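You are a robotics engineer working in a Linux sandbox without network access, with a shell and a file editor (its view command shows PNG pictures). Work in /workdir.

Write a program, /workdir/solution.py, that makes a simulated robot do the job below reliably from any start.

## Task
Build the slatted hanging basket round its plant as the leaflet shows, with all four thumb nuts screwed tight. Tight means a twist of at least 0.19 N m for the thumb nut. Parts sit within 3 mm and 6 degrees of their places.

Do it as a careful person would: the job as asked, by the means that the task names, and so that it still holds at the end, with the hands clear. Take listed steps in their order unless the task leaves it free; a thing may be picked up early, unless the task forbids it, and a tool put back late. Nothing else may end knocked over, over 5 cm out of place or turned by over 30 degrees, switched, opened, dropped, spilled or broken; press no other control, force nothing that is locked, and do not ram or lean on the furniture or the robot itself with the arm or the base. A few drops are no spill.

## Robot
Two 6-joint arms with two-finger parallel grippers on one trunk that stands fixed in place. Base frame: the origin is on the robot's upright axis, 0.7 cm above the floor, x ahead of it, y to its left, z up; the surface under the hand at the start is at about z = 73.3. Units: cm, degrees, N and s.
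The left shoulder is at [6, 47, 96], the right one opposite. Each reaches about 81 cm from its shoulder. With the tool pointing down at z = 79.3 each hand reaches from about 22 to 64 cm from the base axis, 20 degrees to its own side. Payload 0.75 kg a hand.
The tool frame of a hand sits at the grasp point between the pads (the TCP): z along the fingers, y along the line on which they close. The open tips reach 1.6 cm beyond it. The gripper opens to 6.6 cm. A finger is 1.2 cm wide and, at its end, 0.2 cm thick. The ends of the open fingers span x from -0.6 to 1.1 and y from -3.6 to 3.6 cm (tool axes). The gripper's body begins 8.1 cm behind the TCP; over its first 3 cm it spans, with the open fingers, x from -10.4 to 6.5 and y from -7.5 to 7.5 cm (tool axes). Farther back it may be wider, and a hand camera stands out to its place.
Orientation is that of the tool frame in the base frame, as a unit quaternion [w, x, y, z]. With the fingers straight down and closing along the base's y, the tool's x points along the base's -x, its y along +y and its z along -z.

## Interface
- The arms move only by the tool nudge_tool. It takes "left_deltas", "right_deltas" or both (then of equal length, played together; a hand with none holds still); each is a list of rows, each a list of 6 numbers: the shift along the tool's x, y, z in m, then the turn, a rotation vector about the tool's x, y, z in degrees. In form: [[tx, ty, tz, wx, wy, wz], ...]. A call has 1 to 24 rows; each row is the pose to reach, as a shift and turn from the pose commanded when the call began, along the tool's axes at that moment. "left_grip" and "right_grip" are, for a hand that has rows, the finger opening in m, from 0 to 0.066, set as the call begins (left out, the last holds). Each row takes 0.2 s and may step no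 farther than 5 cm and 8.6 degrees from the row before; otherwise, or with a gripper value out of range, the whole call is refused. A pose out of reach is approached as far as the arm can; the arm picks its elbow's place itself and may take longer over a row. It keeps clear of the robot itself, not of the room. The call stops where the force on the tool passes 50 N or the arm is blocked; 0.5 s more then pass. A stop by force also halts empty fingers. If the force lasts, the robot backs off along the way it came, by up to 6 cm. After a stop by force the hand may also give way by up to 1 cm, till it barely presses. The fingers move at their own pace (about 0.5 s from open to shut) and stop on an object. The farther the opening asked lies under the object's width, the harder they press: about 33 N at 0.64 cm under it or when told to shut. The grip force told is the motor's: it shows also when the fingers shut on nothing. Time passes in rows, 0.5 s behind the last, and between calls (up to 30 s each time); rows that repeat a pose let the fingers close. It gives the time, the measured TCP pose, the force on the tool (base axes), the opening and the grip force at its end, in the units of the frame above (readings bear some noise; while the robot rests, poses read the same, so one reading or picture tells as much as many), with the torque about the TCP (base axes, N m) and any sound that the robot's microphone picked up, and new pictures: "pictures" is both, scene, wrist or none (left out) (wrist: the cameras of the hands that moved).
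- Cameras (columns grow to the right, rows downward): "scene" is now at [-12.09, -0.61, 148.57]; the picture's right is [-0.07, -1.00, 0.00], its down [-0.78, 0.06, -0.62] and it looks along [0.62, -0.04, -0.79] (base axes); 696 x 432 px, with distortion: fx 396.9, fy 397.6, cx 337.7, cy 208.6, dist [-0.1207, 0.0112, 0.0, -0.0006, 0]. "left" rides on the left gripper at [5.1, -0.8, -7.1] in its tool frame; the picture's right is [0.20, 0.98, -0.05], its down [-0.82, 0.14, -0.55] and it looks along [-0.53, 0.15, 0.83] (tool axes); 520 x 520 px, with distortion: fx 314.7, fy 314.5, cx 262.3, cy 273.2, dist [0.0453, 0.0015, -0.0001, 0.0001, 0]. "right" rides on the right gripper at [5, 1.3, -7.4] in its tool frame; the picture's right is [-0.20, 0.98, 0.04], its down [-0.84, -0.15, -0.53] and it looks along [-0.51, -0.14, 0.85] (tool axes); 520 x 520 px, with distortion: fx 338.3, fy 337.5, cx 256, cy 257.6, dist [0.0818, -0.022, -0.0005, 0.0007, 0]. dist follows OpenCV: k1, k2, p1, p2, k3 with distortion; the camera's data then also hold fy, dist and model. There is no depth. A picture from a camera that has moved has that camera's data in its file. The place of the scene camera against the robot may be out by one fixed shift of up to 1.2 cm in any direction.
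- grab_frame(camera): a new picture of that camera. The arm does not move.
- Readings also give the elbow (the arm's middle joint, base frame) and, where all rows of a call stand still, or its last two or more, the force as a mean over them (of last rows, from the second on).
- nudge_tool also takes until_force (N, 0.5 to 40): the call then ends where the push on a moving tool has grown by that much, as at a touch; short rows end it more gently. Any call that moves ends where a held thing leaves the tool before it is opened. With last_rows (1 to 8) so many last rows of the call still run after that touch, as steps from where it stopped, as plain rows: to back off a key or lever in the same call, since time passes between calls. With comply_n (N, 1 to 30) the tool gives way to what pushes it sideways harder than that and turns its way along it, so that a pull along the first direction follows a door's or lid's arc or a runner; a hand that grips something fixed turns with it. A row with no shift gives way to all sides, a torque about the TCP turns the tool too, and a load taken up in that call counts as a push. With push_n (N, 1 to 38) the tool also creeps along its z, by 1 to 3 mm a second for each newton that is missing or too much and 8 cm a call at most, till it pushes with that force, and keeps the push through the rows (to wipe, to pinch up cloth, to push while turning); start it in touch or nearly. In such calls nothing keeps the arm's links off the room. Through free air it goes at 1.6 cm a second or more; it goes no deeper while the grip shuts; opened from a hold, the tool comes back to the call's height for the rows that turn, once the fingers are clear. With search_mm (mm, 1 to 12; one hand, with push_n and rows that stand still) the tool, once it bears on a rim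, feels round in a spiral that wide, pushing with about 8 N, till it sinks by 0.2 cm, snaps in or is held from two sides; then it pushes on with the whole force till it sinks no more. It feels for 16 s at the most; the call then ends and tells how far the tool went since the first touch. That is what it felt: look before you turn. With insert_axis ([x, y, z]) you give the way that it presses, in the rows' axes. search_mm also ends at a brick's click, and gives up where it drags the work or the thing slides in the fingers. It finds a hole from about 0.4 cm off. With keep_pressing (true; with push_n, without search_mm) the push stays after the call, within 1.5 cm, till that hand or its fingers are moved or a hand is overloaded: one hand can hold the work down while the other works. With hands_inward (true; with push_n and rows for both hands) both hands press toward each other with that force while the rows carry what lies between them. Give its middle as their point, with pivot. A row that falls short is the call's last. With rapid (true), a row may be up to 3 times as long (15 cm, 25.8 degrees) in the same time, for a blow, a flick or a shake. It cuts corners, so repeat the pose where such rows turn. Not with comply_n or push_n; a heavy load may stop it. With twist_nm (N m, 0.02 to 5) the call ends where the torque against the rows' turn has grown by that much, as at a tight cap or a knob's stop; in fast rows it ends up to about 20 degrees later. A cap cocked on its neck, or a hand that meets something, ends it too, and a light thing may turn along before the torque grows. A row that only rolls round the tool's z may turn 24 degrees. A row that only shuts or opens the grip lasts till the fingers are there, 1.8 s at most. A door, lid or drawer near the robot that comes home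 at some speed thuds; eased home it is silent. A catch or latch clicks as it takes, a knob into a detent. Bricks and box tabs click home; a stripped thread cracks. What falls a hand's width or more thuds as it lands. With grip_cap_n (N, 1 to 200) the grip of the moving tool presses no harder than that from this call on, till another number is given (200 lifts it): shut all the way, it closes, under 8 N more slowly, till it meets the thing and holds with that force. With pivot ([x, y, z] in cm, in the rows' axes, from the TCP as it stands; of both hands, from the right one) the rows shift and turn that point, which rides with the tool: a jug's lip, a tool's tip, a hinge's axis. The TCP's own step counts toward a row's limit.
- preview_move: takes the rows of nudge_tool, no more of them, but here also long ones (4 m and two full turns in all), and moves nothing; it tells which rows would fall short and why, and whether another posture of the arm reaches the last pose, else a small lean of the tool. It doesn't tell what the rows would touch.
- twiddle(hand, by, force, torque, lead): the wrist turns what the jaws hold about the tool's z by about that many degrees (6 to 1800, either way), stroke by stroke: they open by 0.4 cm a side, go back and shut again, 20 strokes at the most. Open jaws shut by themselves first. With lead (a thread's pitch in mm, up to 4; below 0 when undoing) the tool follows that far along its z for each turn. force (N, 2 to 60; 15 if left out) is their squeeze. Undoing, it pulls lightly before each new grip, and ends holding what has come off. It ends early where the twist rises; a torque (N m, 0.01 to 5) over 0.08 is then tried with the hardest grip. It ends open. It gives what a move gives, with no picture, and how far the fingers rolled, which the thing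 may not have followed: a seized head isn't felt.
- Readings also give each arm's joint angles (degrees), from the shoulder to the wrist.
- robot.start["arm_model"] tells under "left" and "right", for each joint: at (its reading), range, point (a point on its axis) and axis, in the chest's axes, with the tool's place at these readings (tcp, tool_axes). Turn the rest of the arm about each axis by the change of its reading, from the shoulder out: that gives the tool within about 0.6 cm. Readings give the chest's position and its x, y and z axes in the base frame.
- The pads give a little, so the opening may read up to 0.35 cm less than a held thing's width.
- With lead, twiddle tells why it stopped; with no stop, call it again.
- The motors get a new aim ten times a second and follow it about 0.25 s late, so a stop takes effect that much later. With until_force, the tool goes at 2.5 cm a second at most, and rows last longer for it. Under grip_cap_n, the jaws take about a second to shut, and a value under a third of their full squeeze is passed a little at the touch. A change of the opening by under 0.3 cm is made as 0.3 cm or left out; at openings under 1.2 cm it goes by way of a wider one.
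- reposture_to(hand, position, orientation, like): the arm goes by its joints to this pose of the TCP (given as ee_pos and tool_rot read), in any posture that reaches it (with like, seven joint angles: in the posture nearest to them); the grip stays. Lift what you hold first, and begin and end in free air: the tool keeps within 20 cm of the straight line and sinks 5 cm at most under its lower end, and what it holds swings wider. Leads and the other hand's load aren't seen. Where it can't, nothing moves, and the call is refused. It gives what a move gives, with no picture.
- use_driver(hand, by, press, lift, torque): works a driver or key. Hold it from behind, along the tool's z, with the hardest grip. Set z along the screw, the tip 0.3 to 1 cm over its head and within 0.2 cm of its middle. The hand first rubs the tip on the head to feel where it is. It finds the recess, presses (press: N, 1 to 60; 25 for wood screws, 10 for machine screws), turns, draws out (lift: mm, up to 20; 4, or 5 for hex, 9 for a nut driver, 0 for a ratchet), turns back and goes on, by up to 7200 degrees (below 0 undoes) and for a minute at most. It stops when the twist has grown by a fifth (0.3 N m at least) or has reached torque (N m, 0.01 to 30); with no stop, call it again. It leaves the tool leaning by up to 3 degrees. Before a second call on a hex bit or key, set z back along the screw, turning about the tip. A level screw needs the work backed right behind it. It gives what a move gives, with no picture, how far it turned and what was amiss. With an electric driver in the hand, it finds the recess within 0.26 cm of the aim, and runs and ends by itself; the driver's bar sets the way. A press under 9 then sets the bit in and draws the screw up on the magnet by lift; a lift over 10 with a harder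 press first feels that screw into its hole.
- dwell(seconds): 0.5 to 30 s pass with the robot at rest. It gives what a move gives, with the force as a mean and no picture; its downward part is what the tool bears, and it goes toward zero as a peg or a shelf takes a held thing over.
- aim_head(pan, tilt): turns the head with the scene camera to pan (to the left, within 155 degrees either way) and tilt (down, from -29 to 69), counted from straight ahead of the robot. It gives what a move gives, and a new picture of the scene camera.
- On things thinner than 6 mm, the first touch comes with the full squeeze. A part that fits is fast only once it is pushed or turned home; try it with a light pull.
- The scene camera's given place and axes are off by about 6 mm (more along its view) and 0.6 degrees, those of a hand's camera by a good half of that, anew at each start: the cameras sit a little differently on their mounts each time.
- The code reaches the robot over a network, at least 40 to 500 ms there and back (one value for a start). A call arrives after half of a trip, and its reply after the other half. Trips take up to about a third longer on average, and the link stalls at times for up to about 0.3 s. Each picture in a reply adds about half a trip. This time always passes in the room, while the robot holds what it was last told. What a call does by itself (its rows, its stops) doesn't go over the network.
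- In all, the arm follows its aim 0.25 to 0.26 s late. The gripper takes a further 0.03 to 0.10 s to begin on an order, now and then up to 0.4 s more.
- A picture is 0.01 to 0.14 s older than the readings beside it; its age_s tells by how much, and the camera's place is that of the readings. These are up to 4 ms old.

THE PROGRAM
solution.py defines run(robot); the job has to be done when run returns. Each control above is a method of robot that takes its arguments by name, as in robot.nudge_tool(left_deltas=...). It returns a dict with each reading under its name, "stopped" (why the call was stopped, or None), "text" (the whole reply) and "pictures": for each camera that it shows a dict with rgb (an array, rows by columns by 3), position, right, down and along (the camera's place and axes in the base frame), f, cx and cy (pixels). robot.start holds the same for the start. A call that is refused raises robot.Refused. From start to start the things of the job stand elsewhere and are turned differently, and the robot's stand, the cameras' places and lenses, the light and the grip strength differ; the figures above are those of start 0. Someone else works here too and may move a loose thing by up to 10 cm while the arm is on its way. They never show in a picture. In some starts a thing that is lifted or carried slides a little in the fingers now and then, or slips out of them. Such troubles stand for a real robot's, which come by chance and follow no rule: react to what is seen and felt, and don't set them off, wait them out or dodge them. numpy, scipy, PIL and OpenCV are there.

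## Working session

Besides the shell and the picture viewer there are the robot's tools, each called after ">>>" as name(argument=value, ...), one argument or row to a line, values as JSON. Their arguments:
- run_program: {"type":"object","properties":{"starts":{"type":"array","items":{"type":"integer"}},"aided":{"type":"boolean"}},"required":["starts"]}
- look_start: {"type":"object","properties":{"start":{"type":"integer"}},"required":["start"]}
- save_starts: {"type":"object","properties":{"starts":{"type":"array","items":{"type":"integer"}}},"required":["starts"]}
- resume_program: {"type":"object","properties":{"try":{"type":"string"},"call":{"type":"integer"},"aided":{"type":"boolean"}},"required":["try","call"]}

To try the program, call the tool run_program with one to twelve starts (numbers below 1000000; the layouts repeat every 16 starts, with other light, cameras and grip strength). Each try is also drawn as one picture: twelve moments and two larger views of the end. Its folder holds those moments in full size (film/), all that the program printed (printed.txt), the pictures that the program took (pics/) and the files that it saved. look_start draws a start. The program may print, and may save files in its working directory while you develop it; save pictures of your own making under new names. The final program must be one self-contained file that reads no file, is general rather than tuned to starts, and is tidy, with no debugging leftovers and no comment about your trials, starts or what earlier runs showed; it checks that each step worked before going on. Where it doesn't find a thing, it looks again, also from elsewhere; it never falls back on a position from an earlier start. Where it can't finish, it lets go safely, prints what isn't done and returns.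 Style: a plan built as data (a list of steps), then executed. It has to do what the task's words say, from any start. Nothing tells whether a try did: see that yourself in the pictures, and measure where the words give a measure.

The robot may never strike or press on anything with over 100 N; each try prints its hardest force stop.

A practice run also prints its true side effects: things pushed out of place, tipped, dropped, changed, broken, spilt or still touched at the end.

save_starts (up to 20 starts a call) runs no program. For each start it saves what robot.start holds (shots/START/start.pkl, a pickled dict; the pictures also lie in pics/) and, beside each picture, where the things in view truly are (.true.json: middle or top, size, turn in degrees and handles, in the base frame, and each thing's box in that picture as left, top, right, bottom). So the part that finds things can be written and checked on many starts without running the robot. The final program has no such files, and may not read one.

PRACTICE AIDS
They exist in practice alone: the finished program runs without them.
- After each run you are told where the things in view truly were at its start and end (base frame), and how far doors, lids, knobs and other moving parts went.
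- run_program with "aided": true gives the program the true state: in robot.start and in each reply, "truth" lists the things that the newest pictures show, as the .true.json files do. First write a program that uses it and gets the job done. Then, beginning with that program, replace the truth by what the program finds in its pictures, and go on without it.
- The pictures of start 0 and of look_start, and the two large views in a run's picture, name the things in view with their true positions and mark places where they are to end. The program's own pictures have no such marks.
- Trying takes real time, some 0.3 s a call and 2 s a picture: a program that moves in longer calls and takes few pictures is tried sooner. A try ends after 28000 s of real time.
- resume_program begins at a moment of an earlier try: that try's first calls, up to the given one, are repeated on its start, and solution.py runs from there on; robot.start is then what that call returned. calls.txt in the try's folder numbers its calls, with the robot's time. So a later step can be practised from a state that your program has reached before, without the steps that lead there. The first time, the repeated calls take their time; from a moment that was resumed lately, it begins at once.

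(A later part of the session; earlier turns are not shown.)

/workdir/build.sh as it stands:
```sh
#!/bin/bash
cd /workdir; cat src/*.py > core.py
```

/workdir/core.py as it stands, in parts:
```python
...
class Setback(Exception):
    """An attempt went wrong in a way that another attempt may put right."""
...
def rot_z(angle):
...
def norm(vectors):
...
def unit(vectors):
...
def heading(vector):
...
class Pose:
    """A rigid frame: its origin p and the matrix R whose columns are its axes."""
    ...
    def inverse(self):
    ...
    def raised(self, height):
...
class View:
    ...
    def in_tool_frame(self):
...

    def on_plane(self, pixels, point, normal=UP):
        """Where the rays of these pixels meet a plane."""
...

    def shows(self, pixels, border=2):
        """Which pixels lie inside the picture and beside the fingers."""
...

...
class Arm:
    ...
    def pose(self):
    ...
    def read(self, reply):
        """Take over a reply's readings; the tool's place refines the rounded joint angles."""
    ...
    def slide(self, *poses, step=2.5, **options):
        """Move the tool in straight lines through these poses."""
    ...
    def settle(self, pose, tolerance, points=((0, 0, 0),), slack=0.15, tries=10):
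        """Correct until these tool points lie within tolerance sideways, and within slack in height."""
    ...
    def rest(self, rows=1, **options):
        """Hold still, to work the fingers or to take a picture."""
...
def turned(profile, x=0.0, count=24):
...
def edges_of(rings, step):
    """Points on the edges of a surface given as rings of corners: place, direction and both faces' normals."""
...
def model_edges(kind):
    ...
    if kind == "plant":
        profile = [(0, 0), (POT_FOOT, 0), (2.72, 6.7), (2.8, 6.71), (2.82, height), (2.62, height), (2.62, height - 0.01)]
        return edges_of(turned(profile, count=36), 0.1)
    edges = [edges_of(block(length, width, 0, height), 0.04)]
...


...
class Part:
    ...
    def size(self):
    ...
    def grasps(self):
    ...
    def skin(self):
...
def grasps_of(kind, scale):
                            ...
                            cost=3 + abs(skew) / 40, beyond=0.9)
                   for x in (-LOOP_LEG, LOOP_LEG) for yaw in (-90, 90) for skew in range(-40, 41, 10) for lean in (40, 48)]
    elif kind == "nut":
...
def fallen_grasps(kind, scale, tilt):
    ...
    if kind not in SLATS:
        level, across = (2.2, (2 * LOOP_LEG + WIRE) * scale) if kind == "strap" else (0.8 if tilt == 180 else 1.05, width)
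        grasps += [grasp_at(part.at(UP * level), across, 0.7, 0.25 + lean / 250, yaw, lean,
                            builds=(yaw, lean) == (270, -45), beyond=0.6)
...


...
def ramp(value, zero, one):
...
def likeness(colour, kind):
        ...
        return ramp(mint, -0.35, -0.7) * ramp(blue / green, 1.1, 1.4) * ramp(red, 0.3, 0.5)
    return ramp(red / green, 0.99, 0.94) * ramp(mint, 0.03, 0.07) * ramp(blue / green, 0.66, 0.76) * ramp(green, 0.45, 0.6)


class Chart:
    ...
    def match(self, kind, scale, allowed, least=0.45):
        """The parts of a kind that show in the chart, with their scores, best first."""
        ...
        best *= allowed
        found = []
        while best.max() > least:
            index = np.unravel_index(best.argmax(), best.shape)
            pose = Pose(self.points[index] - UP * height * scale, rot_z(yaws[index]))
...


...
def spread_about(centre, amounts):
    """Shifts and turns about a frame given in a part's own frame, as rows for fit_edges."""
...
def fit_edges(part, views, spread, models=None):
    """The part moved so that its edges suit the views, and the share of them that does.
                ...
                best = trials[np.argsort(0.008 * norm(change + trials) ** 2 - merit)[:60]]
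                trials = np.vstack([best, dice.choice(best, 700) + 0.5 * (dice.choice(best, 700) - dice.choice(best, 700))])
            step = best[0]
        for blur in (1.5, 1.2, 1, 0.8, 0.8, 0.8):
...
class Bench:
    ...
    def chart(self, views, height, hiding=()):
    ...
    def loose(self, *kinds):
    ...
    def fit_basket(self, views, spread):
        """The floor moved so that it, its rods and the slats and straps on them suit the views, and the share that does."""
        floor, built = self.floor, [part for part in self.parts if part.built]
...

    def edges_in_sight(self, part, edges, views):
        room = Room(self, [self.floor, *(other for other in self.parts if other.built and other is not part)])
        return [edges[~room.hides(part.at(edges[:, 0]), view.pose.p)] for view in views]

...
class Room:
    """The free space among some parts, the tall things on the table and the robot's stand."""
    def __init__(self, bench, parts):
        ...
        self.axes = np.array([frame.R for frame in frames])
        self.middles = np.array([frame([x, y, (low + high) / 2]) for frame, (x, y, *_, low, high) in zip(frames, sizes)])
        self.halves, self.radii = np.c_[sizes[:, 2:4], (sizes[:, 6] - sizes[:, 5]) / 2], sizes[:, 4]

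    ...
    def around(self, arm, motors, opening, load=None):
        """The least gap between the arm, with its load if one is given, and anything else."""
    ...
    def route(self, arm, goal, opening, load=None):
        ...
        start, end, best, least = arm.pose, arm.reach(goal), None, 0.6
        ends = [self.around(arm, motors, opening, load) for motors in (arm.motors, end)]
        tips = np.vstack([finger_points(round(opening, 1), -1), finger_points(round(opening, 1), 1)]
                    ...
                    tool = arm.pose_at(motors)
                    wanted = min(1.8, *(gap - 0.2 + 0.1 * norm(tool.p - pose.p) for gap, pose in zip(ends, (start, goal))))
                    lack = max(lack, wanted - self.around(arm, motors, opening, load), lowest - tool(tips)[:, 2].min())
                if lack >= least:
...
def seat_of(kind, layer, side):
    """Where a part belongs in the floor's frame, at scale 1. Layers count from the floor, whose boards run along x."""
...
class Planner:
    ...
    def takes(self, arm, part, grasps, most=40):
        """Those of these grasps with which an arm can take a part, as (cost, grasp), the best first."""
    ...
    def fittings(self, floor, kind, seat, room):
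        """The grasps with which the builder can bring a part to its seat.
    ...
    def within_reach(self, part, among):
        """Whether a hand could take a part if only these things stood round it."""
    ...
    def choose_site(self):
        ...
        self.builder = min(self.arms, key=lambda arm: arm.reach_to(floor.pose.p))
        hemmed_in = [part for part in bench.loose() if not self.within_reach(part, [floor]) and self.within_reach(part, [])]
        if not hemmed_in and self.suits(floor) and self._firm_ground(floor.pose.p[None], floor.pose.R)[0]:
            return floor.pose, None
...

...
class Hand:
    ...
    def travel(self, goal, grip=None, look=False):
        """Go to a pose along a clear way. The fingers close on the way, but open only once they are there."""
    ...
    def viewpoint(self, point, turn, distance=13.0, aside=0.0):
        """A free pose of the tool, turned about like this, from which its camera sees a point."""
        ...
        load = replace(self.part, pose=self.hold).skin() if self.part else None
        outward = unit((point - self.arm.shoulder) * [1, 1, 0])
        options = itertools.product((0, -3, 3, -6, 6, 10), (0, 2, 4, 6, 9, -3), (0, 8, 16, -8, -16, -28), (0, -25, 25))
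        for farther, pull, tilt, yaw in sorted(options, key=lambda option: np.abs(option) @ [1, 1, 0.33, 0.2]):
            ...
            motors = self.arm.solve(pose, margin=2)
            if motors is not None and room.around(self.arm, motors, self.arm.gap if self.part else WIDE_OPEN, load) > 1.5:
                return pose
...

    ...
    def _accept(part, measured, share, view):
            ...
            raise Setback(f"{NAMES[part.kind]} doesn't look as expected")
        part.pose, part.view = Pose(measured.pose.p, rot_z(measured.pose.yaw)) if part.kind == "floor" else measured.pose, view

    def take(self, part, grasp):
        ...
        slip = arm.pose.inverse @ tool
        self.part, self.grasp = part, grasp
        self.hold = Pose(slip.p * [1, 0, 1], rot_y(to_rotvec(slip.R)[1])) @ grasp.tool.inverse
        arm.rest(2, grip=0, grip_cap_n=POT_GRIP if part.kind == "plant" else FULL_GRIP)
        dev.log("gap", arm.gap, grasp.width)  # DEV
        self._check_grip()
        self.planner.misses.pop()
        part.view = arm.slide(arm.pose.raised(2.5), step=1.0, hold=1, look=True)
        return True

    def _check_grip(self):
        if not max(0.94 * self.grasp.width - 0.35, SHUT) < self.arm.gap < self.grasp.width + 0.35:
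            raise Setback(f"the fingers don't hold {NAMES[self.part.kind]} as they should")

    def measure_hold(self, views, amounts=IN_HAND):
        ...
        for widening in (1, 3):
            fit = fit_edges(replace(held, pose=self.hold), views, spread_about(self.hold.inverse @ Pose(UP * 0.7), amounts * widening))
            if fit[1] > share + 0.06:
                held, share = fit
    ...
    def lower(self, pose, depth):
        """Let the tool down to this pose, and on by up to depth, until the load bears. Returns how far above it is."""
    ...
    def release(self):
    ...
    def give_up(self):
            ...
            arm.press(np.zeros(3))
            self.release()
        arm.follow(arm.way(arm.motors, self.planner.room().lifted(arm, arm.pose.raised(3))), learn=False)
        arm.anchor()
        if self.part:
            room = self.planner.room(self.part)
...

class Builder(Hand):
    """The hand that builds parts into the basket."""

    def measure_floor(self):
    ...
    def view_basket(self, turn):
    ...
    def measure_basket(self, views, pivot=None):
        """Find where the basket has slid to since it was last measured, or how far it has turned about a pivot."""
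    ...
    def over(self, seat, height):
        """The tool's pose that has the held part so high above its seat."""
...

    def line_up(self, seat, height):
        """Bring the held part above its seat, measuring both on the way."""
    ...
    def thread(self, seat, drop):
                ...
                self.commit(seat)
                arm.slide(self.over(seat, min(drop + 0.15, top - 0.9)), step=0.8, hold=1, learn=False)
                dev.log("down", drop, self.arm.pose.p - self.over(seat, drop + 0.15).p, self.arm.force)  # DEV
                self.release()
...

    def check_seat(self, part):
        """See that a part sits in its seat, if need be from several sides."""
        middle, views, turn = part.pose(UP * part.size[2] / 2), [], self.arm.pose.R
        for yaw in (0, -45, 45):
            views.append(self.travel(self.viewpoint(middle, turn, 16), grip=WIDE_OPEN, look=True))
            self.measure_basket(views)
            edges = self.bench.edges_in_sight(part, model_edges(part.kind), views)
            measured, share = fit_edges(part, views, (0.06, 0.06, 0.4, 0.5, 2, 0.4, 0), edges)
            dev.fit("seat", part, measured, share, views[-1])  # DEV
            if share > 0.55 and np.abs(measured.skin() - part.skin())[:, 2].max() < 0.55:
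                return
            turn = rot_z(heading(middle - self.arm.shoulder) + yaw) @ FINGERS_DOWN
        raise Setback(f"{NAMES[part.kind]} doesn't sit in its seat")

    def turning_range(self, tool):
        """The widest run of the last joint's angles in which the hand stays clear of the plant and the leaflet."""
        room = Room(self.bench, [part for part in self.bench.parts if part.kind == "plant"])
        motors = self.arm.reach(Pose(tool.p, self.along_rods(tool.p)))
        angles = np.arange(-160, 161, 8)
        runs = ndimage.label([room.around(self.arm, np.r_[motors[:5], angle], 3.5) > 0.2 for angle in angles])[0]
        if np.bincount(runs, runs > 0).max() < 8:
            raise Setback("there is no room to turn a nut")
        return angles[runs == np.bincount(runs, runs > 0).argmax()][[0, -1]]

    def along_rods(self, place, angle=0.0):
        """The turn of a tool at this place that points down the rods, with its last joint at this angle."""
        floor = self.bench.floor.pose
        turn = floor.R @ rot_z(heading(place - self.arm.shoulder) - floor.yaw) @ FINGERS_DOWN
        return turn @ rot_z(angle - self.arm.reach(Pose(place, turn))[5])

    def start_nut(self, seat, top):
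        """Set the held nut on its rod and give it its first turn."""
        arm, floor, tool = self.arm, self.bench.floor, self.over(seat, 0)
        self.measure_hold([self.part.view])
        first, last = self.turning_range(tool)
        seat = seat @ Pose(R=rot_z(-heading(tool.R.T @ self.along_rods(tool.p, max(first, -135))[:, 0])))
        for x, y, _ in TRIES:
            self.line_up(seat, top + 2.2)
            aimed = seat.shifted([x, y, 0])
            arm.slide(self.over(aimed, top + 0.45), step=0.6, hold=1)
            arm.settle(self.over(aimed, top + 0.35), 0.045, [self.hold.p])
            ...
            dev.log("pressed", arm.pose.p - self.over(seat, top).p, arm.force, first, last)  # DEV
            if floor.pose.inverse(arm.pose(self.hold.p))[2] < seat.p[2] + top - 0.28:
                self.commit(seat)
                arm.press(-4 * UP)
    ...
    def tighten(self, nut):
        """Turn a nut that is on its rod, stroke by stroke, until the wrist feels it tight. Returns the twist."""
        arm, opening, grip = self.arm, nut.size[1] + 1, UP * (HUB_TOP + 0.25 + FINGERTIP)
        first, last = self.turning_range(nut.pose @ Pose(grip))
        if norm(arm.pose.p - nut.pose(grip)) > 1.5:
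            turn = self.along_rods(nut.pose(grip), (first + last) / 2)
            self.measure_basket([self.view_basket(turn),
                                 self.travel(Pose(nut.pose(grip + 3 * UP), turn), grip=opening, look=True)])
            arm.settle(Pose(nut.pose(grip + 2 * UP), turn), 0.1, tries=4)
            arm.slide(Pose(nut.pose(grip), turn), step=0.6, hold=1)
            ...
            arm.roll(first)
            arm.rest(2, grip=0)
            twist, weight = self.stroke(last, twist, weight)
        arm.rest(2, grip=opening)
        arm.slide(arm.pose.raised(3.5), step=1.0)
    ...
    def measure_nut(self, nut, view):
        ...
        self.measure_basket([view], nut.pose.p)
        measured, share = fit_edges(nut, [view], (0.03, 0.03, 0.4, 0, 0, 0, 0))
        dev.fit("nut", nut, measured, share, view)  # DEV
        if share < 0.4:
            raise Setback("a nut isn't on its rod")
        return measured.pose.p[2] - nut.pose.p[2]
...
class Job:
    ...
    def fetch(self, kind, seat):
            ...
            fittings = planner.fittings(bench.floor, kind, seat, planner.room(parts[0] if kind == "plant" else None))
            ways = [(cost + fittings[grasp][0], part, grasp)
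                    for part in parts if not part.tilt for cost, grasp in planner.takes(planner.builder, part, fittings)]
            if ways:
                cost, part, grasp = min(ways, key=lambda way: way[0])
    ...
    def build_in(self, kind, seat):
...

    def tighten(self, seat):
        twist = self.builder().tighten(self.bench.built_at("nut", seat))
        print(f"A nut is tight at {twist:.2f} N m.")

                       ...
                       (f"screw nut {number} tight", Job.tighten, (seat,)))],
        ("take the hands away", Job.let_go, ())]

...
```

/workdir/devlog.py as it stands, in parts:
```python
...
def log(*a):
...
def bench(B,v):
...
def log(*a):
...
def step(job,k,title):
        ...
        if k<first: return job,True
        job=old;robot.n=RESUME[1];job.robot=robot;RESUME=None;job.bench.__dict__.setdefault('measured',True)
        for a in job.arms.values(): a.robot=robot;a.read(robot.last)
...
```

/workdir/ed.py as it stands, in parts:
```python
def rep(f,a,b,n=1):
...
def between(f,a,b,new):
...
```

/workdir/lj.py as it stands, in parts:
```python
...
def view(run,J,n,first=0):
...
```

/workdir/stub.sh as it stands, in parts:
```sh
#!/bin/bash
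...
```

```bash
cd /workdir && python - <<'E'
from ed import *
rep(80,'''        self.part, self.grasp = part, grasp
        self.hold = Pose(slip''','''        self.grasp, self.hold = grasp, Pose(slip''')
rep(80,'''        self._check_grip()
        self.planner.misses.pop()
''','''        self.check_grip(part)
        self.part = part
        self.planner.misses.pop()
''')
rep(80,'''    def _check_grip(self):
        if not max(0.94 * self.grasp.width - 0.35, SHUT) < self.arm.gap < self.grasp.width + 0.35:
            raise Setback(f"the fingers don't hold {NAMES[self.part.kind]} as they should")
''','''    def check_grip(self, part):
        if not max(0.94 * self.grasp.width - 0.35, SHUT) < self.arm.gap < self.grasp.width + 0.35:
            raise Setback(f"the fingers don't hold {NAMES[part.kind]} as they should")
''')
rep(80,'''        self._check_grip()
        views = [view.in_tool_frame()''','''        self.check_grip(self.part)
        views = [view.in_tool_frame()''')
rep(80,'''        self._check_grip()
        self.lower(tool, 0.8)''','''        if self.arm.gap <= SHUT:
            raise Setback(f"{NAMES[part.kind]} has slipped out of the fingers")
        self.lower(tool, 0.8)''')
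rep(85,'''                arm.slide(self.over(seat, min(drop + 0.15, top - 0.9)), step=0.8, hold=1, learn=False)
''','''                arm.slide(self.over(seat, min(drop + 0.15, top - 0.9)), step=0.8, hold=1, learn=False, until_force=25)
''')
rep(85,'''                self.release()
                clear = self.bench.floor.at(UP * ROD_TOP)[2] + 3
                return arm.slide(arm.pose.raised(max(2.5, clear - arm.pose.p[2])), step=1.5)
''','''                self.release()
                return arm.slide(self.clear_of_rods(arm.pose), step=1.5)
''')
rep(85,'''    def line_up(self, seat, height):''','''    def clear_of_rods(self, tool):
        return tool.raised(max(2.5, self.bench.floor.at(UP * ROD_TOP)[2] + 3 - tool.p[2]))

    def line_up(self, seat, height):''')
between(85,"    def check_seat(self, part):","    def turning_range(",'''    def check_seat(self, part):
        """See that a part sits in its seat; free it if it hangs on its rods."""
        for _ in range(3):
            measured = self.measure_built(part)
            if self.sits(measured, part):
                return
            if part.kind != "plant":
                self.unwedge(measured, part.pose)
        raise Setback(f"{NAMES[part.kind]} doesn't sit in its seat")

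    @staticmethod
    def sits(measured, part):
        return np.abs(measured.skin() - part.skin())[:, 2].max() < 0.55

    def measure_built(self, part):
        """A built-in part as it is seen, from several sides unless it plainly sits in its seat."""
        middle, views, turn = part.pose(UP * part.size[2] / 2), [], self.arm.pose.R

        def fit(height):
            guess = replace(part, pose=part.pose.raised(height))
            edges = self.bench.edges_in_sight(guess, model_edges(part.kind), views, part)
            return fit_edges(guess, views, (0.06, 0.06, 0.4, 0.5, 2, 0.4, 0), edges)

        for yaw in (0, -45, 45):
            views.append(self.travel(self.viewpoint(middle, turn, 16), grip=WIDE_OPEN, look=True))
            self.measure_basket(views)
            measured, share = fit(0)
            dev.fit("seat", part, measured, share, views[-1])  # DEV
            if share > 0.55 and self.sits(measured, part):
                return measured
            turn = rot_z(heading(middle - self.arm.shoulder) + yaw) @ FINGERS_DOWN
        heights = np.arange(0, self.bench.floor.at(UP * ROD_TOP)[2] - part.pose.p[2], 0.7)
        measured, share = max(map(fit, heights), key=lambda found: found[1])
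        dev.fit("hangs", part, measured, share, views[-1])  # DEV
        if share < 0.5:
            raise Setback(f"{NAMES[part.kind]} isn't to be seen in its seat")
        return measured

    def unwedge(self, part, seat):
        """Bring one end of a part that hangs askew on its rods level with the other, so that it slides on."""
        arm, ways = self.arm, self.planner.takes(self.arm, part, [grasp for grasp in part.grasps if grasp.builds])
        if not ways:
            raise Setback(f"{NAMES[part.kind]} hangs on its rods where the hand can't get at it")
        self.grasp = ways[0][1]
        tool, other_end = part.pose @ self.grasp.tool, self.grasp.tool.p * [-1.4, 0, 0]
        self.travel(self.clear_of_rods(tool).raised(6), grip=self.grasp.opening)
        arm.slide(tool.raised(2), step=1.2, hold=1)
        arm.settle(tool.raised(2), 0.15, slack=0.4, tries=3)
        arm.slide(tool, step=0.8, hold=1)
        arm.settle(tool, 0.08, tries=4)
        arm.rest(2, grip=0)
        self.check_grip(part)
        level = seat.raised(part.pose(other_end)[2] - seat(other_end)[2])
        arm.slide(level @ self.grasp.tool, step=0.3, hold=1, learn=False)
        dev.log("levelled", arm.pose.p - (level @ self.grasp.tool).p, arm.force)  # DEV
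        self.release()
        arm.slide(self.clear_of_rods(arm.pose), step=1.5)

''')
rep(60,'''    def edges_in_sight(self, part, edges, views):
        room = Room(self, [self.floor, *(other for other in self.parts if other.built and other is not part)])
''','''    def edges_in_sight(self, part, edges, views, without=None):
        room = Room(self, [self.floor, *(other for other in self.parts if other.built and other is not without)])
''')
rep(85,'''            if floor.pose.inverse(arm.pose(self.hold.p))[2] < seat.p[2] + top - 0.28:
''','''            off = floor.pose.inverse(arm.pose(self.hold.p)) - seat.p
            if off[2] < top - 0.28 and norm(off[:2]) < 0.3:
''')
rep(85,'''        arm, opening, grip = self.arm, nut.size[1] + 1, UP * (HUB_TOP + 0.25 + FINGERTIP)
''','''        arm, opening, grip = self.arm, nut.size[1] + 1, UP * (HUB_TOP + 0.25 + FINGERTIP)
        self.grasp = replace(nut.grasps[0], opening=opening)
''')
rep(85,'''            self.measure_basket([self.view_basket(turn),
                                 self.travel(Pose(nut.pose(grip + 3 * UP), turn), grip=opening, look=True)])
''','''            views = [self.view_basket(turn), self.travel(Pose(nut.pose(grip + 3 * UP), turn), grip=opening, look=True)]
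            self.measure_basket(views)
            if fit_edges(nut, views, NUT_ON_ROD)[1] < 0.45:
                nut.built = False
                raise Setback("a nut has come off its rod")
''')
rep(85,'''            arm.rest(2, grip=0)
            twist, weight =''','''            arm.rest(2, grip=0)
            self.check_grip(nut)
            twist, weight =''')
rep(85,"fit_edges(nut, [view], (0.03, 0.03, 0.4, 0, 0, 0, 0))","fit_edges(nut, [view], NUT_ON_ROD)")
rep(85,"if share < 0.4:\n            raise Setback(\"a nut isn't","if share < 0.45:\n            raise Setback(\"a nut isn't")
rep(85,"\n\nclass Builder(Hand):","NUT_ON_ROD = (0.03, 0.03, 0.4, 0, 0, 0, 0)     # spread of a nut about its seat\n\n\nclass Builder(Hand):")
rep(90,'''    def tighten(self, seat):
''','''    def tighten(self, seat):
        self.build_in("nut", seat)
''')
rep(90,'''        ("take the hands away"''','''        ("see that the plant still stands in its ring", Job.build_in, ("plant", seat_of("plant", 0, 0))),
        ("take the hands away"''')
s=open('devlog.py').read()
s=s.replace("job.bench.__dict__.setdefault('measured',True)","job.planner.__dict__.setdefault('misses',[])")
open('devlog.py','w').write(s)
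E
grep -h " nut nut share 0.43" runs/0[23]*/log.txt -l; ./stub.sh 030_start99 172 8
```

```text
runs/023_start75/log.txt
```

>>> resume_program(
  try="030_start99",
  call=172,
)

```text
start 99: the program ran to its end; ended at 474 s after 59 calls; force stops 0; side effects: none; picture: runs/032_start99/film.png
truly, at the start (base frame, cm): slatted basket floor middle [45.7, -27.6, 80.4], turned -92.0 degrees; potted calibrachoa middle [62.1, -19.3, 81.8], turned -120.0 degrees; brown slat middle [55.0, -46.7, 74.4], turned -161.0 degrees; brown slat middle [56.0, -71.1, 74.4], turned 1.0 degrees; brown slat middle [45.3, -16.2, 74.4], turned -173.0 degrees; brown slat middle [36.8, -45.1, 74.4], turned -2.0 degrees; white slat middle [41.7, -4.6, 74.4], turned 176.0 degrees; white slat middle [46.7, -10.4, 74.4], turned 9.0 degrees; white slat middle [35.9, 15.0, 74.4], turned 31.0 degrees; white slat middle [36.5, -40.6, 74.4], turned 1.0 degrees; brown slat middle [60.9, 6.4, 74.4], turned -89.0 degrees; brown slat middle [36.4, -57.8, 74.4], turned -8.0 degrees; brown slat middle [50.0, 5.8, 74.4], turned 158.0 degrees; brown slat middle [33.6, -67.1, 74.4], turned -43.0 degrees; hanger strap middle [60.5, -8.9, 76.0], turned 53.0 degrees; hanger strap middle [54.1, -61.0, 76.0], turned -151.0 degrees
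truly, at the end (base frame, cm): slatted basket floor middle [45.8, -27.6, 80.4], turned -91.0 degrees; potted calibrachoa middle [45.8, -27.5, 84.5], turned 97.0 degrees; brown slat middle [51.6, -27.7, 77.1], turned -91.0 degrees; brown slat middle [40.1, -27.5, 77.1], turned 89.0 degrees; brown slat middle [45.3, -16.2, 74.4], turned -173.0 degrees; brown slat middle [46.0, -21.9, 78.7], turned -1.0 degrees; white slat middle [41.7, -4.6, 74.4], turned 176.0 degrees; white slat middle [46.7, -10.4, 74.4], turned 9.0 degrees; white slat middle [35.9, 15.0, 74.4], turned 31.0 degrees; white slat middle [36.5, -40.6, 74.4], turned 1.0 degrees; brown slat middle [60.9, 6.4, 74.4], turned -89.0 degrees; brown slat middle [45.7, -33.3, 78.7], turned -2.0 degrees; brown slat middle [50.0, 5.8, 74.4], turned 158.0 degrees; brown slat middle [33.6, -67.1, 74.4], turned -43.0 degrees; hanger strap middle [60.5, -8.9, 76.0], turned 53.0 degrees; hanger strap middle [54.1, -61.0, 76.0], turned -151.0 degrees
The basket is built round its plant, with all four nuts tight.
```

```bash
cd /workdir && tail -22 runs/032_start99/log.txt | cut -c1-130; grep -B3 -A3 " nut nut share 0.43" runs/023_start75/log.txt | cut -c1-140
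```

```text
[190] look brown share 0.9 [0.13 0.04 0.05] [-0.12 -0.22 -0.37] z 73.3
[191] look brown share 0.82 [ 0.08 -0.01 -0.  ] [ 0.01 -0.11  0.12] z 73.29
[193] at grasp [ 0.05 -0.04 -0.02] [1.5 1.1 0.4]
[194] gap 1.6 1.72
[195] hold brown share 0.8 [-0.04  0.02  0.11] [ 0.1  -0.28 -0.18]
[199] hold brown share 0.86 [-0.09 -0.03 -0.  ] [ 0.19  0.69 -0.41]
[199] basket 0.75 [-0.02  0.04 -0.03] [-0.26  0.16 -0.4 ]
[210] settled [-0.    0.01  0.06 -0.01 -0.03 -0.03]
[211] depth 0.3 [-0.04 -0.1  -0.22 -0.04 -0.07 -0.17] [-5.4 -1.2  0.3]
[212] depth 0.9 [ 0.02 -0.05 -0.07  0.02 -0.05 -0.  ] [ 1.7 -0.4  1. ]
[212] hold brown share 0.9 [ 0.03  0.01 -0.02] [0.18 0.03 0.1 ]
[213] down 0.7 [-0.04 -0.07  0.11] [-0.6  0.8  6.4]
[217] basket 0.7 [-0.16 -0.07  0.01] [-0.03  0.17  0.14]
[217] seat brown share 0.57 [ 0.02 -0.03  0.77] [ 0.02  0.7  -0.22]
[219] basket 0.61 [ 0.06 -0.01 -0.06] [ 0.09  0.24 -0.  ]
[219] seat brown share 0.58 [-0.01  0.    0.83] [ 0.15  0.49 -0.42]
[220] basket 0.58 [ 0.01  0.01 -0.07] [ 0.12  0.19 -0.02]
[220] seat brown share 0.52 [0.03 0.01 0.82] [ 0.12  0.76 -0.5 ]
[220] hangs brown share 0.72 [0.08 0.07 1.36] [-0.07 -4.39  0.03]
[227] levelled [ 0.04 -0.06  0.13] [ 5.3  0.2 -1.6]
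[231] basket 0.74 [0.07 0.16 0.02] [0.   0.12 0.44]
[231] seat brown share 0.89 [-0.02 -0.02  0.03] [ 0.13  0.06 -0.41]
[1158] pressed [ 0.01  0.   -0.47] [2.7 0.2 2.2] -160 160
[1162] === STEP 25 screw nut 4 tight t 2123.2 real 2108
[1163] basket 0.71 [ 0.09 -0.08 -0.04] [-0.23  0.23  0.68]
[1163] nut nut share 0.43 [-0.03  0.04  0.46] [0. 0. 0.]
[1174] stroke [ 0.09  0.03 -0.01  0.01  0.03  0.03] [-1.9 -1.7 16. ] [-0.35 -0.56 -0.51]
[1176] basket 0.67 [ 0.19  0.25 -0.09] [-0.21 -0.   -0.08]
[1176] nut nut share 0.83 [-0.05 -0.03  0.37] [0. 0. 0.]
```

```bash
cd /workdir && d=runs/023_start75/d; python mont.py 2 n 1 $d/1163_nut.jpg $d/1176_nut.jpg
```

```text
(no output)
```

View /workdir/tmp/m.jpg

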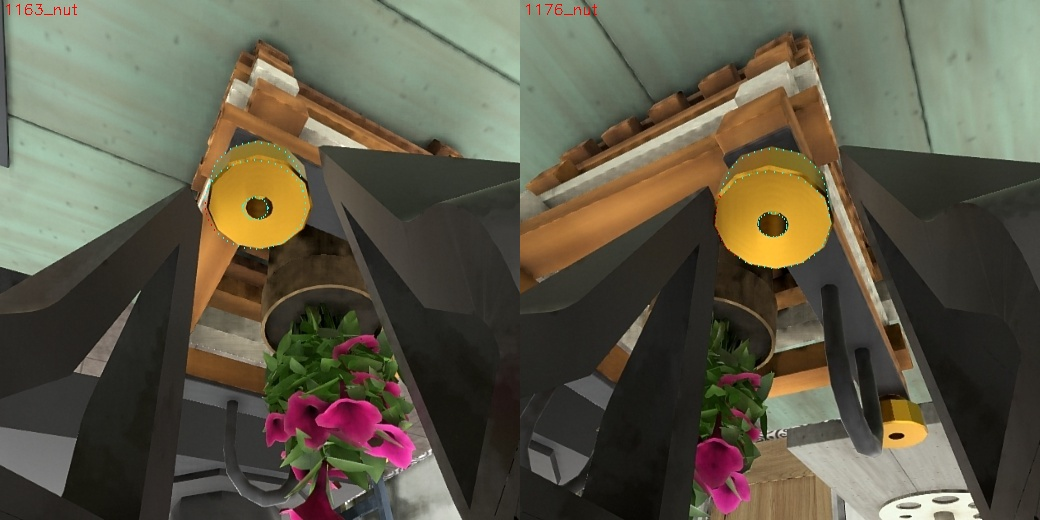

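```bash
cd /workdir && python - <<'E'
from ed import *
rep(85,"NUT_ON_ROD = (0.03, 0.03, 0.4","NUT_ON_ROD = (0.07, 0.07, 0.4")
E
cat > final.py <<'E'
import glob,re,ast,collections
parts=[''.join(l for l in open(f) if not l.rstrip().endswith('# DEV')).strip('\n') for f in sorted(glob.glob('/workdir/src/*.py'))]
s='\n\n\n'.join(parts)+'\n'
open('/workdir/solution.py','w').write(s)
t=ast.parse(s)
for i,l in enumerate(s.split('\n'),1):
    if len(l)>120: print('long',i,len(l),l.strip()[:60])
words=collections.Counter(re.findall(r'\w+',s))
names={n.name for n in ast.walk(t) if isinstance(n,(ast.FunctionDef,ast.ClassDef))}|{n.id for n in ast.walk(t) if isinstance(n,ast.Name)}|{n.attr for n in ast.walk(t) if isinstance(n,ast.Attribute) and isinstance(n.ctx,ast.Store)}
print('once:',[n for n in names if words[n]==1 and n not in dir(__builtins__)]);print('dev' in words,len(s.split('\n')))
for f in ast.walk(t):
    if isinstance(f,ast.FunctionDef):
        st={n.id for n in ast.walk(f) if isinstance(n,ast.Name) and isinstance(n.ctx,ast.Store)}|{a.arg for a in f.args.args};ld={n.id for n in ast.walk(f) if isinstance(n,ast.Name) and isinstance(n.ctx,ast.Load)}
        if st-ld-{'_','self'}: print('unused',f.name,st-ld-{'_','self'})
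E
python final.py
```

```text
long 629 122 profile = [(0, 0), (POT_FOOT, 0), (2.72, 6.7), (2.8, 6.71), 
long 737 123 for x in (-LOOP_LEG, LOOP_LEG) for yaw in (-90, 90) for skew
long 761 122 level, across = (2.2, (2 * LOOP_LEG + WIRE) * scale) if kind
long 806 123 return ramp(red / green, 0.99, 0.94) * ramp(mint, 0.03, 0.07
long 944 124 trials = np.vstack([best, dice.choice(best, 700) + 0.5 * (di
long 1055 124 """The floor moved so that it, its rods and the slats and st
long 1122 124 for score, part in (flat if kind == "strap" else raised).mat
long 1143 121 self.middles = np.array([frame([x, y, (low + high) / 2]) for
long 1211 123 wanted = min(1.8, *(gap - 0.2 + 0.1 * norm(tool.p - pose.p) 
long 1341 124 hemmed_in = [part for part in bench.loose() if not self.with
long 1472 122 if motors is not None and room.around(self.arm, motors, self
long 1494 127 part.pose, part.view = Pose(measured.pose.p, rot_z(measured.
long 1534 135 fit = fit_edges(replace(held, pose=self.hold), views, spread
long 1957 121 for part in parts if not part.tilt for cost, grasp in planne
once: ['__call__', '__matmul__', 'on_plane']
False 2028
unused set_plant {'drop'}
```

>>> run_program(
  starts=[85,86],
)

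```text
start 85: the program ran to its end; ended at 2646 s after 1485 calls; force stops 0; side effects: sb slat is still touched; sb floor hangs over the edge; picture: runs/033_start85/film.png
truly, at the start (base frame, cm): slatted basket floor middle [40.8, -22.9, 80.3], turned -87.0 degrees; potted calibrachoa middle [28.2, -18.9, 81.7], turned -79.0 degrees; brown slat middle [36.3, -51.3, 74.1], turned -173.0 degrees; brown slat middle [56.5, -21.2, 74.1], turned -101.0 degrees; brown slat middle [35.0, 5.7, 74.1], turned 4.0 degrees; brown slat middle [32.4, -38.4, 74.1], turned 25.0 degrees; white slat middle [33.5, 1.2, 74.1], turned 175.0 degrees; white slat middle [29.3, -70.5, 74.1], turned -171.0 degrees; white slat middle [47.6, 22.6, 74.1], turned 174.0 degrees; white slat middle [38.3, -60.3, 74.1], turned 16.0 degrees; brown slat middle [36.1, 11.8, 74.1], turned -7.0 degrees; brown slat middle [34.2, -45.3, 74.1], turned -166.0 degrees; brown slat middle [43.6, 15.3, 74.1], turned 164.0 degrees; brown slat middle [33.9, -5.5, 74.1], turned 180.0 degrees; hanger strap middle [52.7, 2.7, 75.7], turned 93.0 degrees; hanger strap middle [55.3, -45.1, 75.7], turned -56.0 degrees
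truly, at the end (base frame, cm): slatted basket floor middle [25.3, -39.7, 79.4], turned 88.0 degrees; potted calibrachoa middle [24.8, -39.7, 83.6], turned 125.0 degrees; brown slat middle [19.2, -39.5, 81.6], turned 88.0 degrees; brown slat middle [30.9, -39.9, 83.0], turned 88.0 degrees; brown slat middle [31.6, -40.0, 76.7], turned 88.0 degrees; brown slat middle [25.8, -33.8, 77.6], turned -2.0 degrees; white slat middle [25.4, -33.8, 80.7], turned 178.0 degrees; white slat middle [25.0, -45.7, 80.7], turned 178.0 degrees; white slat middle [31.2, -39.9, 79.8], turned -92.0 degrees; brown slat middle [25.1, -33.9, 83.9], turned -2.0 degrees; brown slat middle [25.4, -45.6, 77.6], turned 178.0 degrees; brown slat middle [24.7, -45.6, 83.9], turned 178.0 degrees; hanger strap middle [24.2, -45.7, 87.0], turned -2.0 degrees; hanger strap middle [24.6, -33.7, 87.0], turned 178.0 degrees; thumb nut middle [30.3, -45.8, 86.3], turned -26.0 degrees; thumb nut middle [18.9, -33.6, 85.0], turned 92.0 degrees
Setback: a white slat doesn't look as expected.
A nut is tight at 0.30 N m.
Setback: the right arm was stopped: stopped in row 2 (right hand): the held thing left the tool; the commanded pose is now the measured one.
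Setback: the right arm was stopped: stopped in row 1 (right hand): the held thing left the tool; the commanded pose is now the measured one.
Setback: the right arm was stopped: stopped in row 1 (right hand): the held thing left the tool; the commanded pose is now the measured one.
A nut is tight at 0.31 N m.
A nut is tight at 0.29 N m.
Setback: the right arm was stopped: stopped in row 1 (right hand): the held thing left the tool; the commanded pose is now the measured one.
Setback: a nut isn't on its rod.
Setback: a nut isn't on its rod.
Setback: a nut has come off its rod.
Setback: a nut is missing.
Could not screw nut 4 tight: a nut is missing.
Not done: screw nut 4 tight; see that the plant still stands in its ring; take the hands away.

start 86: the program ran to its end; ended at 1980 s after 1096 calls; force stops 0; side effects: none; picture: runs/033_start86/film.png
truly, at the start (base frame, cm): slatted basket floor middle [40.7, -17.4, 79.8], turned -61.0 degrees; potted calibrachoa middle [54.8, -24.5, 81.1], turned 48.0 degrees; brown slat middle [36.8, -3.2, 73.9], turned -158.0 degrees; brown slat middle [41.1, -58.3, 73.9], turned 178.0 degrees; brown slat middle [52.7, -13.0, 73.9], turned -87.0 degrees; brown slat middle [35.2, 16.3, 73.9], turned -20.0 degrees; white slat middle [29.1, 1.7, 73.9], turned -2.0 degrees; white slat middle [60.4, -47.0, 73.9], turned -155.0 degrees; white slat middle [25.1, -57.3, 73.9], turned -95.0 degrees; white slat middle [26.9, -16.5, 73.9], turned -88.0 degrees; brown slat middle [29.5, -33.0, 73.9], turned 29.0 degrees; brown slat middle [30.5, -45.1, 73.9], turned -3.0 degrees; brown slat middle [38.7, 7.5, 73.9], turned 168.0 degrees; brown slat middle [50.8, 20.6, 73.9], turned 33.0 degrees; hanger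 strap middle [57.8, 3.8, 75.4], turned -88.0 degrees; hanger strap middle [53.4, -37.4, 75.4], turned 136.0 degrees
truly, at the end (base frame, cm): slatted basket floor middle [38.9, -17.3, 79.8], turned -76.0 degrees; potted calibrachoa middle [38.9, -17.2, 83.8], turned -59.0 degrees; brown slat middle [33.3, -18.6, 76.5], turned 104.0 degrees; brown slat middle [44.4, -15.9, 82.5], turned 104.0 degrees; brown slat middle [44.4, -16.0, 76.5], turned -76.0 degrees; brown slat middle [40.2, -22.8, 84.1], turned -166.0 degrees; white slat middle [40.2, -22.7, 81.0], turned -166.0 degrees; white slat middle [44.4, -16.0, 79.5], turned -76.0 degrees; white slat middle [33.4, -18.7, 79.5], turned -77.0 degrees; white slat middle [37.6, -11.8, 81.0], turned -166.0 degrees; brown slat middle [37.6, -11.8, 78.0], turned 13.0 degrees; brown slat middle [40.2, -22.8, 78.0], turned -166.0 degrees; brown slat middle [33.5, -18.6, 82.5], turned 104.0 degrees; brown slat middle [37.6, -11.8, 84.0], turned -166.0 degrees; hanger strap middle [37.6, -11.7, 87.1], turned 14.0 degrees; hanger strap middle [40.3, -22.8, 87.1], turned 14.0 degrees
A nut is tight at 0.51 N m.
A nut is tight at 0.38 N m.
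A nut is tight at 0.41 N m.
A nut is tight at 0.35 N m.
The basket is built round its plant, with all four nuts tight.
```

View /workdir/runs/033_start85/film.png

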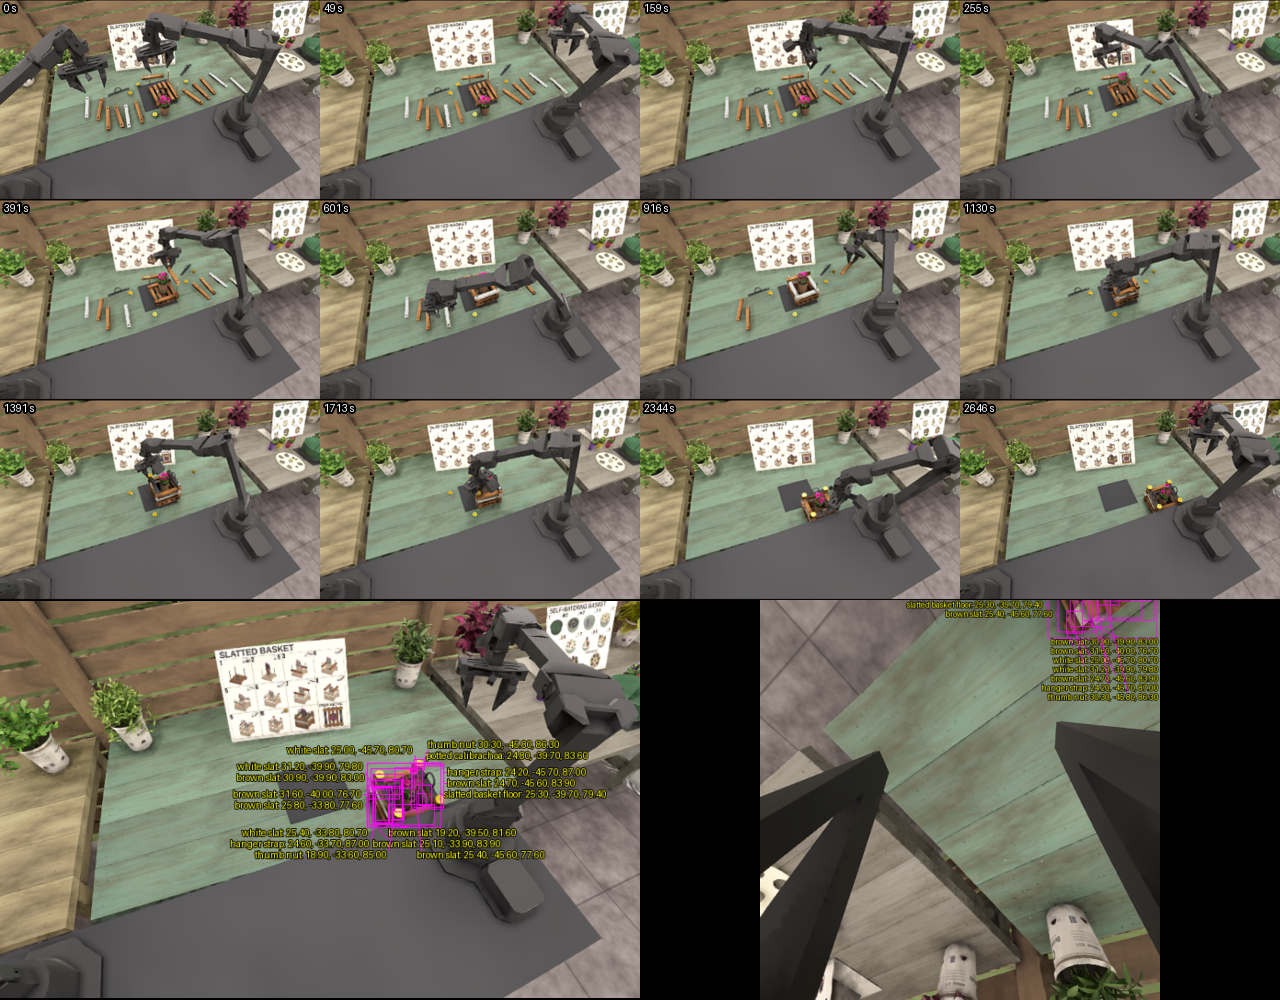

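```bash
cd /workdir && ls runs/033_start85/pics | wc -l; grep -n "left the tool" runs/033_start85/calls.txt | cut -c1-200; sed -n 700,703p runs/033_start85/calls.txt | cut -c1-300; for f in runs/023_*/log.txt runs/030_*/log.txt; do echo $f $(awk '/STEP 19/,0' $f | python -c "
import sys,re
tot=0;n=0;o=[]
for l in sys.stdin:
    if '] basket' in l: tot+=float(re.findall(r'-?\d+\.?\d*',l)[-1])
    if 'stroke' in l: n+=1
    if 'TIGHT' in l: o.append(f'{n}:{tot:.0f}:{l.split()[2]}');tot=n=0
print(*o)"); done
```

```text
792
700 1375.0 s nudge_tool
701 1376.1 s nudge_tool
702 1377.1 s nudge_tool
703 1378.1 s nudge_tool
runs/023_start64/log.txt 8:-4:0.32 8:-14:0.29 6:-2:0.33 8:-7:0.33
runs/023_start65/log.txt 7:-10:0.32 7:-2:0.33 6:-1:0.54 6:2:0.33
runs/023_start66/log.txt 6:-1:0.4 6:-4:0.37 6:1:0.37 6:5:0.36
runs/023_start68/log.txt 6:0:0.37 6:-2:0.32 6:-1:0.3 6:-0:0.32
runs/023_start71/log.txt 8:-19:0.46 7:-5:0.32 7:-2:0.39 8:-3:0.44
runs/023_start72/log.txt 6:-2:0.36 5:2:0.35 6:-0:0.34 6:-3:0.41
runs/023_start73/log.txt 5:-0:0.4 5:2:0.43 5:-6:0.33 5:-1:0.39
runs/023_start74/log.txt 6:-0:0.36 6:-3:0.34 7:-3:0.4 7:-16:0.3
runs/023_start75/log.txt 7:2:0.33 8:-3:0.27 8:-4:0.36 6:2:0.34
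runs/023_start76/log.txt 7:-0:0.4 7:1:0.4 7:-2:0.35 7:-2:0.46
runs/023_start77/log.txt 6:-1:0.29 6:2:0.4 6:-0:0.42 6:-2:0.38
runs/023_start79/log.txt 6:-1:0.36 6:-4:0.31 6:1:0.43 6:1:0.32
runs/030_start101/log.txt 7:1:0.52 7:0:0.41 7:1:0.34 7:-2:0.49
runs/030_start102/log.txt 6:0:0.32 6:4:0.46 6:-1:0.37 6:-1:0.37
runs/030_start110/log.txt
runs/030_start80/log.txt 7:2:0.41 6:-9:0.39
runs/030_start82/log.txt 6:-1:0.36 6:-5:0.29 6:0:0.38 7:3:0.38
runs/030_start83/log.txt 6:-0:0.32 6:-3:0.38 7:-0:0.38 6:2:0.42
runs/030_start85/log.txt 8:-6:0.37
runs/030_start86/log.txt 6:2:0.35
runs/030_start87/log.txt 8:-1:0.34 7:-3:0.32 8:-2:0.32 8:-18:0.33
runs/030_start91/log.txt 6:0:0.49 7:-3:0.41 7:-2:0.41 5:1:0.41
runs/030_start94/log.txt 7:-1:0.32 7:-3:0.37 7:0:0.33 7:2:0.39
runs/030_start99/log.txt
```

```bash
cd /workdir && python - <<'E'
from ed import *
between(10,"    def on_plane(","    def shows(","")
rep(40,"""        profile = [(0, 0), (POT_FOOT, 0), (2.72, 6.7), (2.8, 6.71), (2.82, height), (2.62, height), (2.62, height - 0.01)]
        return edges_of(turned(profile, count=36), 0.1)""","""        rim = [(2.8, 6.71), (2.82, height), (2.62, height), (2.62, height - 0.01)]
        return edges_of(turned([(0, 0), (POT_FOOT, 0), (2.72, 6.7), *rim], count=36), 0.1)""")
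rep(40,"""                   for x in (-LOOP_LEG, LOOP_LEG) for yaw in (-90, 90) for skew in range(-40, 41, 10) for lean in (40, 48)]""",
"""                   for x in (-LOOP_LEG, LOOP_LEG) for yaw in (-90, 90)
                   for skew in range(-40, 41, 10) for lean in (40, 48)]""")
rep(40,"""        level, across = (2.2, (2 * LOOP_LEG + WIRE) * scale) if kind == "strap" else (0.8 if tilt == 180 else 1.05, width)
""","""        level = 2.2 if kind == "strap" else 0.8 if tilt == 180 else 1.05
        across = (2 * LOOP_LEG + WIRE) * scale if kind == "strap" else width
""")
rep(50,"""    return ramp(red / green, 0.99, 0.94) * ramp(mint, 0.03, 0.07) * ramp(blue / green, 0.66, 0.76) * ramp(green, 0.45, 0.6)
""","""    tint = ramp(red / green, 0.99, 0.94) * ramp(mint, 0.03, 0.07) * ramp(blue / green, 0.66, 0.76)
    return tint * ramp(green, 0.45, 0.6)
""")
rep(50,"""                trials = np.vstack([best, dice.choice(best, 700) + 0.5 * (dice.choice(best, 700) - dice.choice(best, 700))])
""","""                base, one, other = (dice.choice(best, 700) for _ in range(3))
                trials = np.vstack([best, base + 0.5 * (one - other)])
""")
rep(60,'''"""The floor moved so that it, its rods and the slats and straps on them suit the views, and the share that does."""''','''"""Like fit_edges, for the floor with its rods and the slats and straps on them."""''')
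rep(60,"""            found = []
            for score, part in (flat if kind == "strap" else raised).match(kind, scale, allowed, 0.3)[:count and count + 3]:
""","""            chart, found = flat if kind == "strap" else raised, []
            for score, part in chart.match(kind, scale, allowed, 0.3)[:count and count + 3]:
""")
rep(60,"""        self.middles = np.array([frame([x, y, (low + high) / 2]) for frame, (x, y, *_, low, high) in zip(frames, sizes)])
""","""        self.middles = np.array([frame([*size[:2], size[5:].mean()]) for frame, size in zip(frames, sizes)])
""")
rep(60,"""                    wanted = min(1.8, *(gap - 0.2 + 0.1 * norm(tool.p - pose.p) for gap, pose in zip(ends, (start, goal))))
""","""                    wanted = min(1.8, *(ends - 0.2 + 0.1 * norm(tool.p - [start.p, goal.p])))
""")
rep(60,"ends = [self.around(arm, motors, opening, load) for motors in (arm.motors, end)]","ends = np.array([self.around(arm, motors, opening, load) for motors in (arm.motors, end)])")
rep(70,"""        hemmed_in = [part for part in bench.loose() if not self.within_reach(part, [floor]) and self.within_reach(part, [])]
""","""        hemmed_in = [part for part in bench.loose()
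                     if not self.within_reach(part, [floor]) and self.within_reach(part, [])]
""")
rep(80,"""        outward = unit((point - self.arm.shoulder) * [1, 1, 0])
""","""        opening = self.arm.gap if self.part else WIDE_OPEN
        outward = unit((point - self.arm.shoulder) * [1, 1, 0])
""")
rep(80,"self.arm.gap if self.part else WIDE_OPEN, load) > 1.5","opening, load) > 1.5")
rep(80,"""        part.pose, part.view = Pose(measured.pose.p, rot_z(measured.pose.yaw)) if part.kind == "floor" else measured.pose, view
""","""        part.pose = Pose(measured.pose.p, rot_z(measured.pose.yaw)) if part.kind == "floor" else measured.pose
        part.view = view
""")
rep(80,"""            fit = fit_edges(replace(held, pose=self.hold), views, spread_about(self.hold.inverse @ Pose(UP * 0.7), amounts * widening))
""","""            spread = spread_about(self.hold.inverse @ Pose(UP * 0.7), amounts * widening)
            fit = fit_edges(replace(held, pose=self.hold), views, spread)
""")
rep(90,"""            ways = [(cost + fittings[grasp][0], part, grasp)
                    for part in parts if not part.tilt for cost, grasp in planner.takes(planner.builder, part, fittings)]
""","""            ways = [(cost + fittings[grasp][0], part, grasp) for part in parts if not part.tilt
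                    for cost, grasp in planner.takes(planner.builder, part, fittings)]
""")
E
python final.py; ./stub.sh
```

```text
once: ['__call__', '__matmul__']
False 2031
unused set_plant {'drop'}
```

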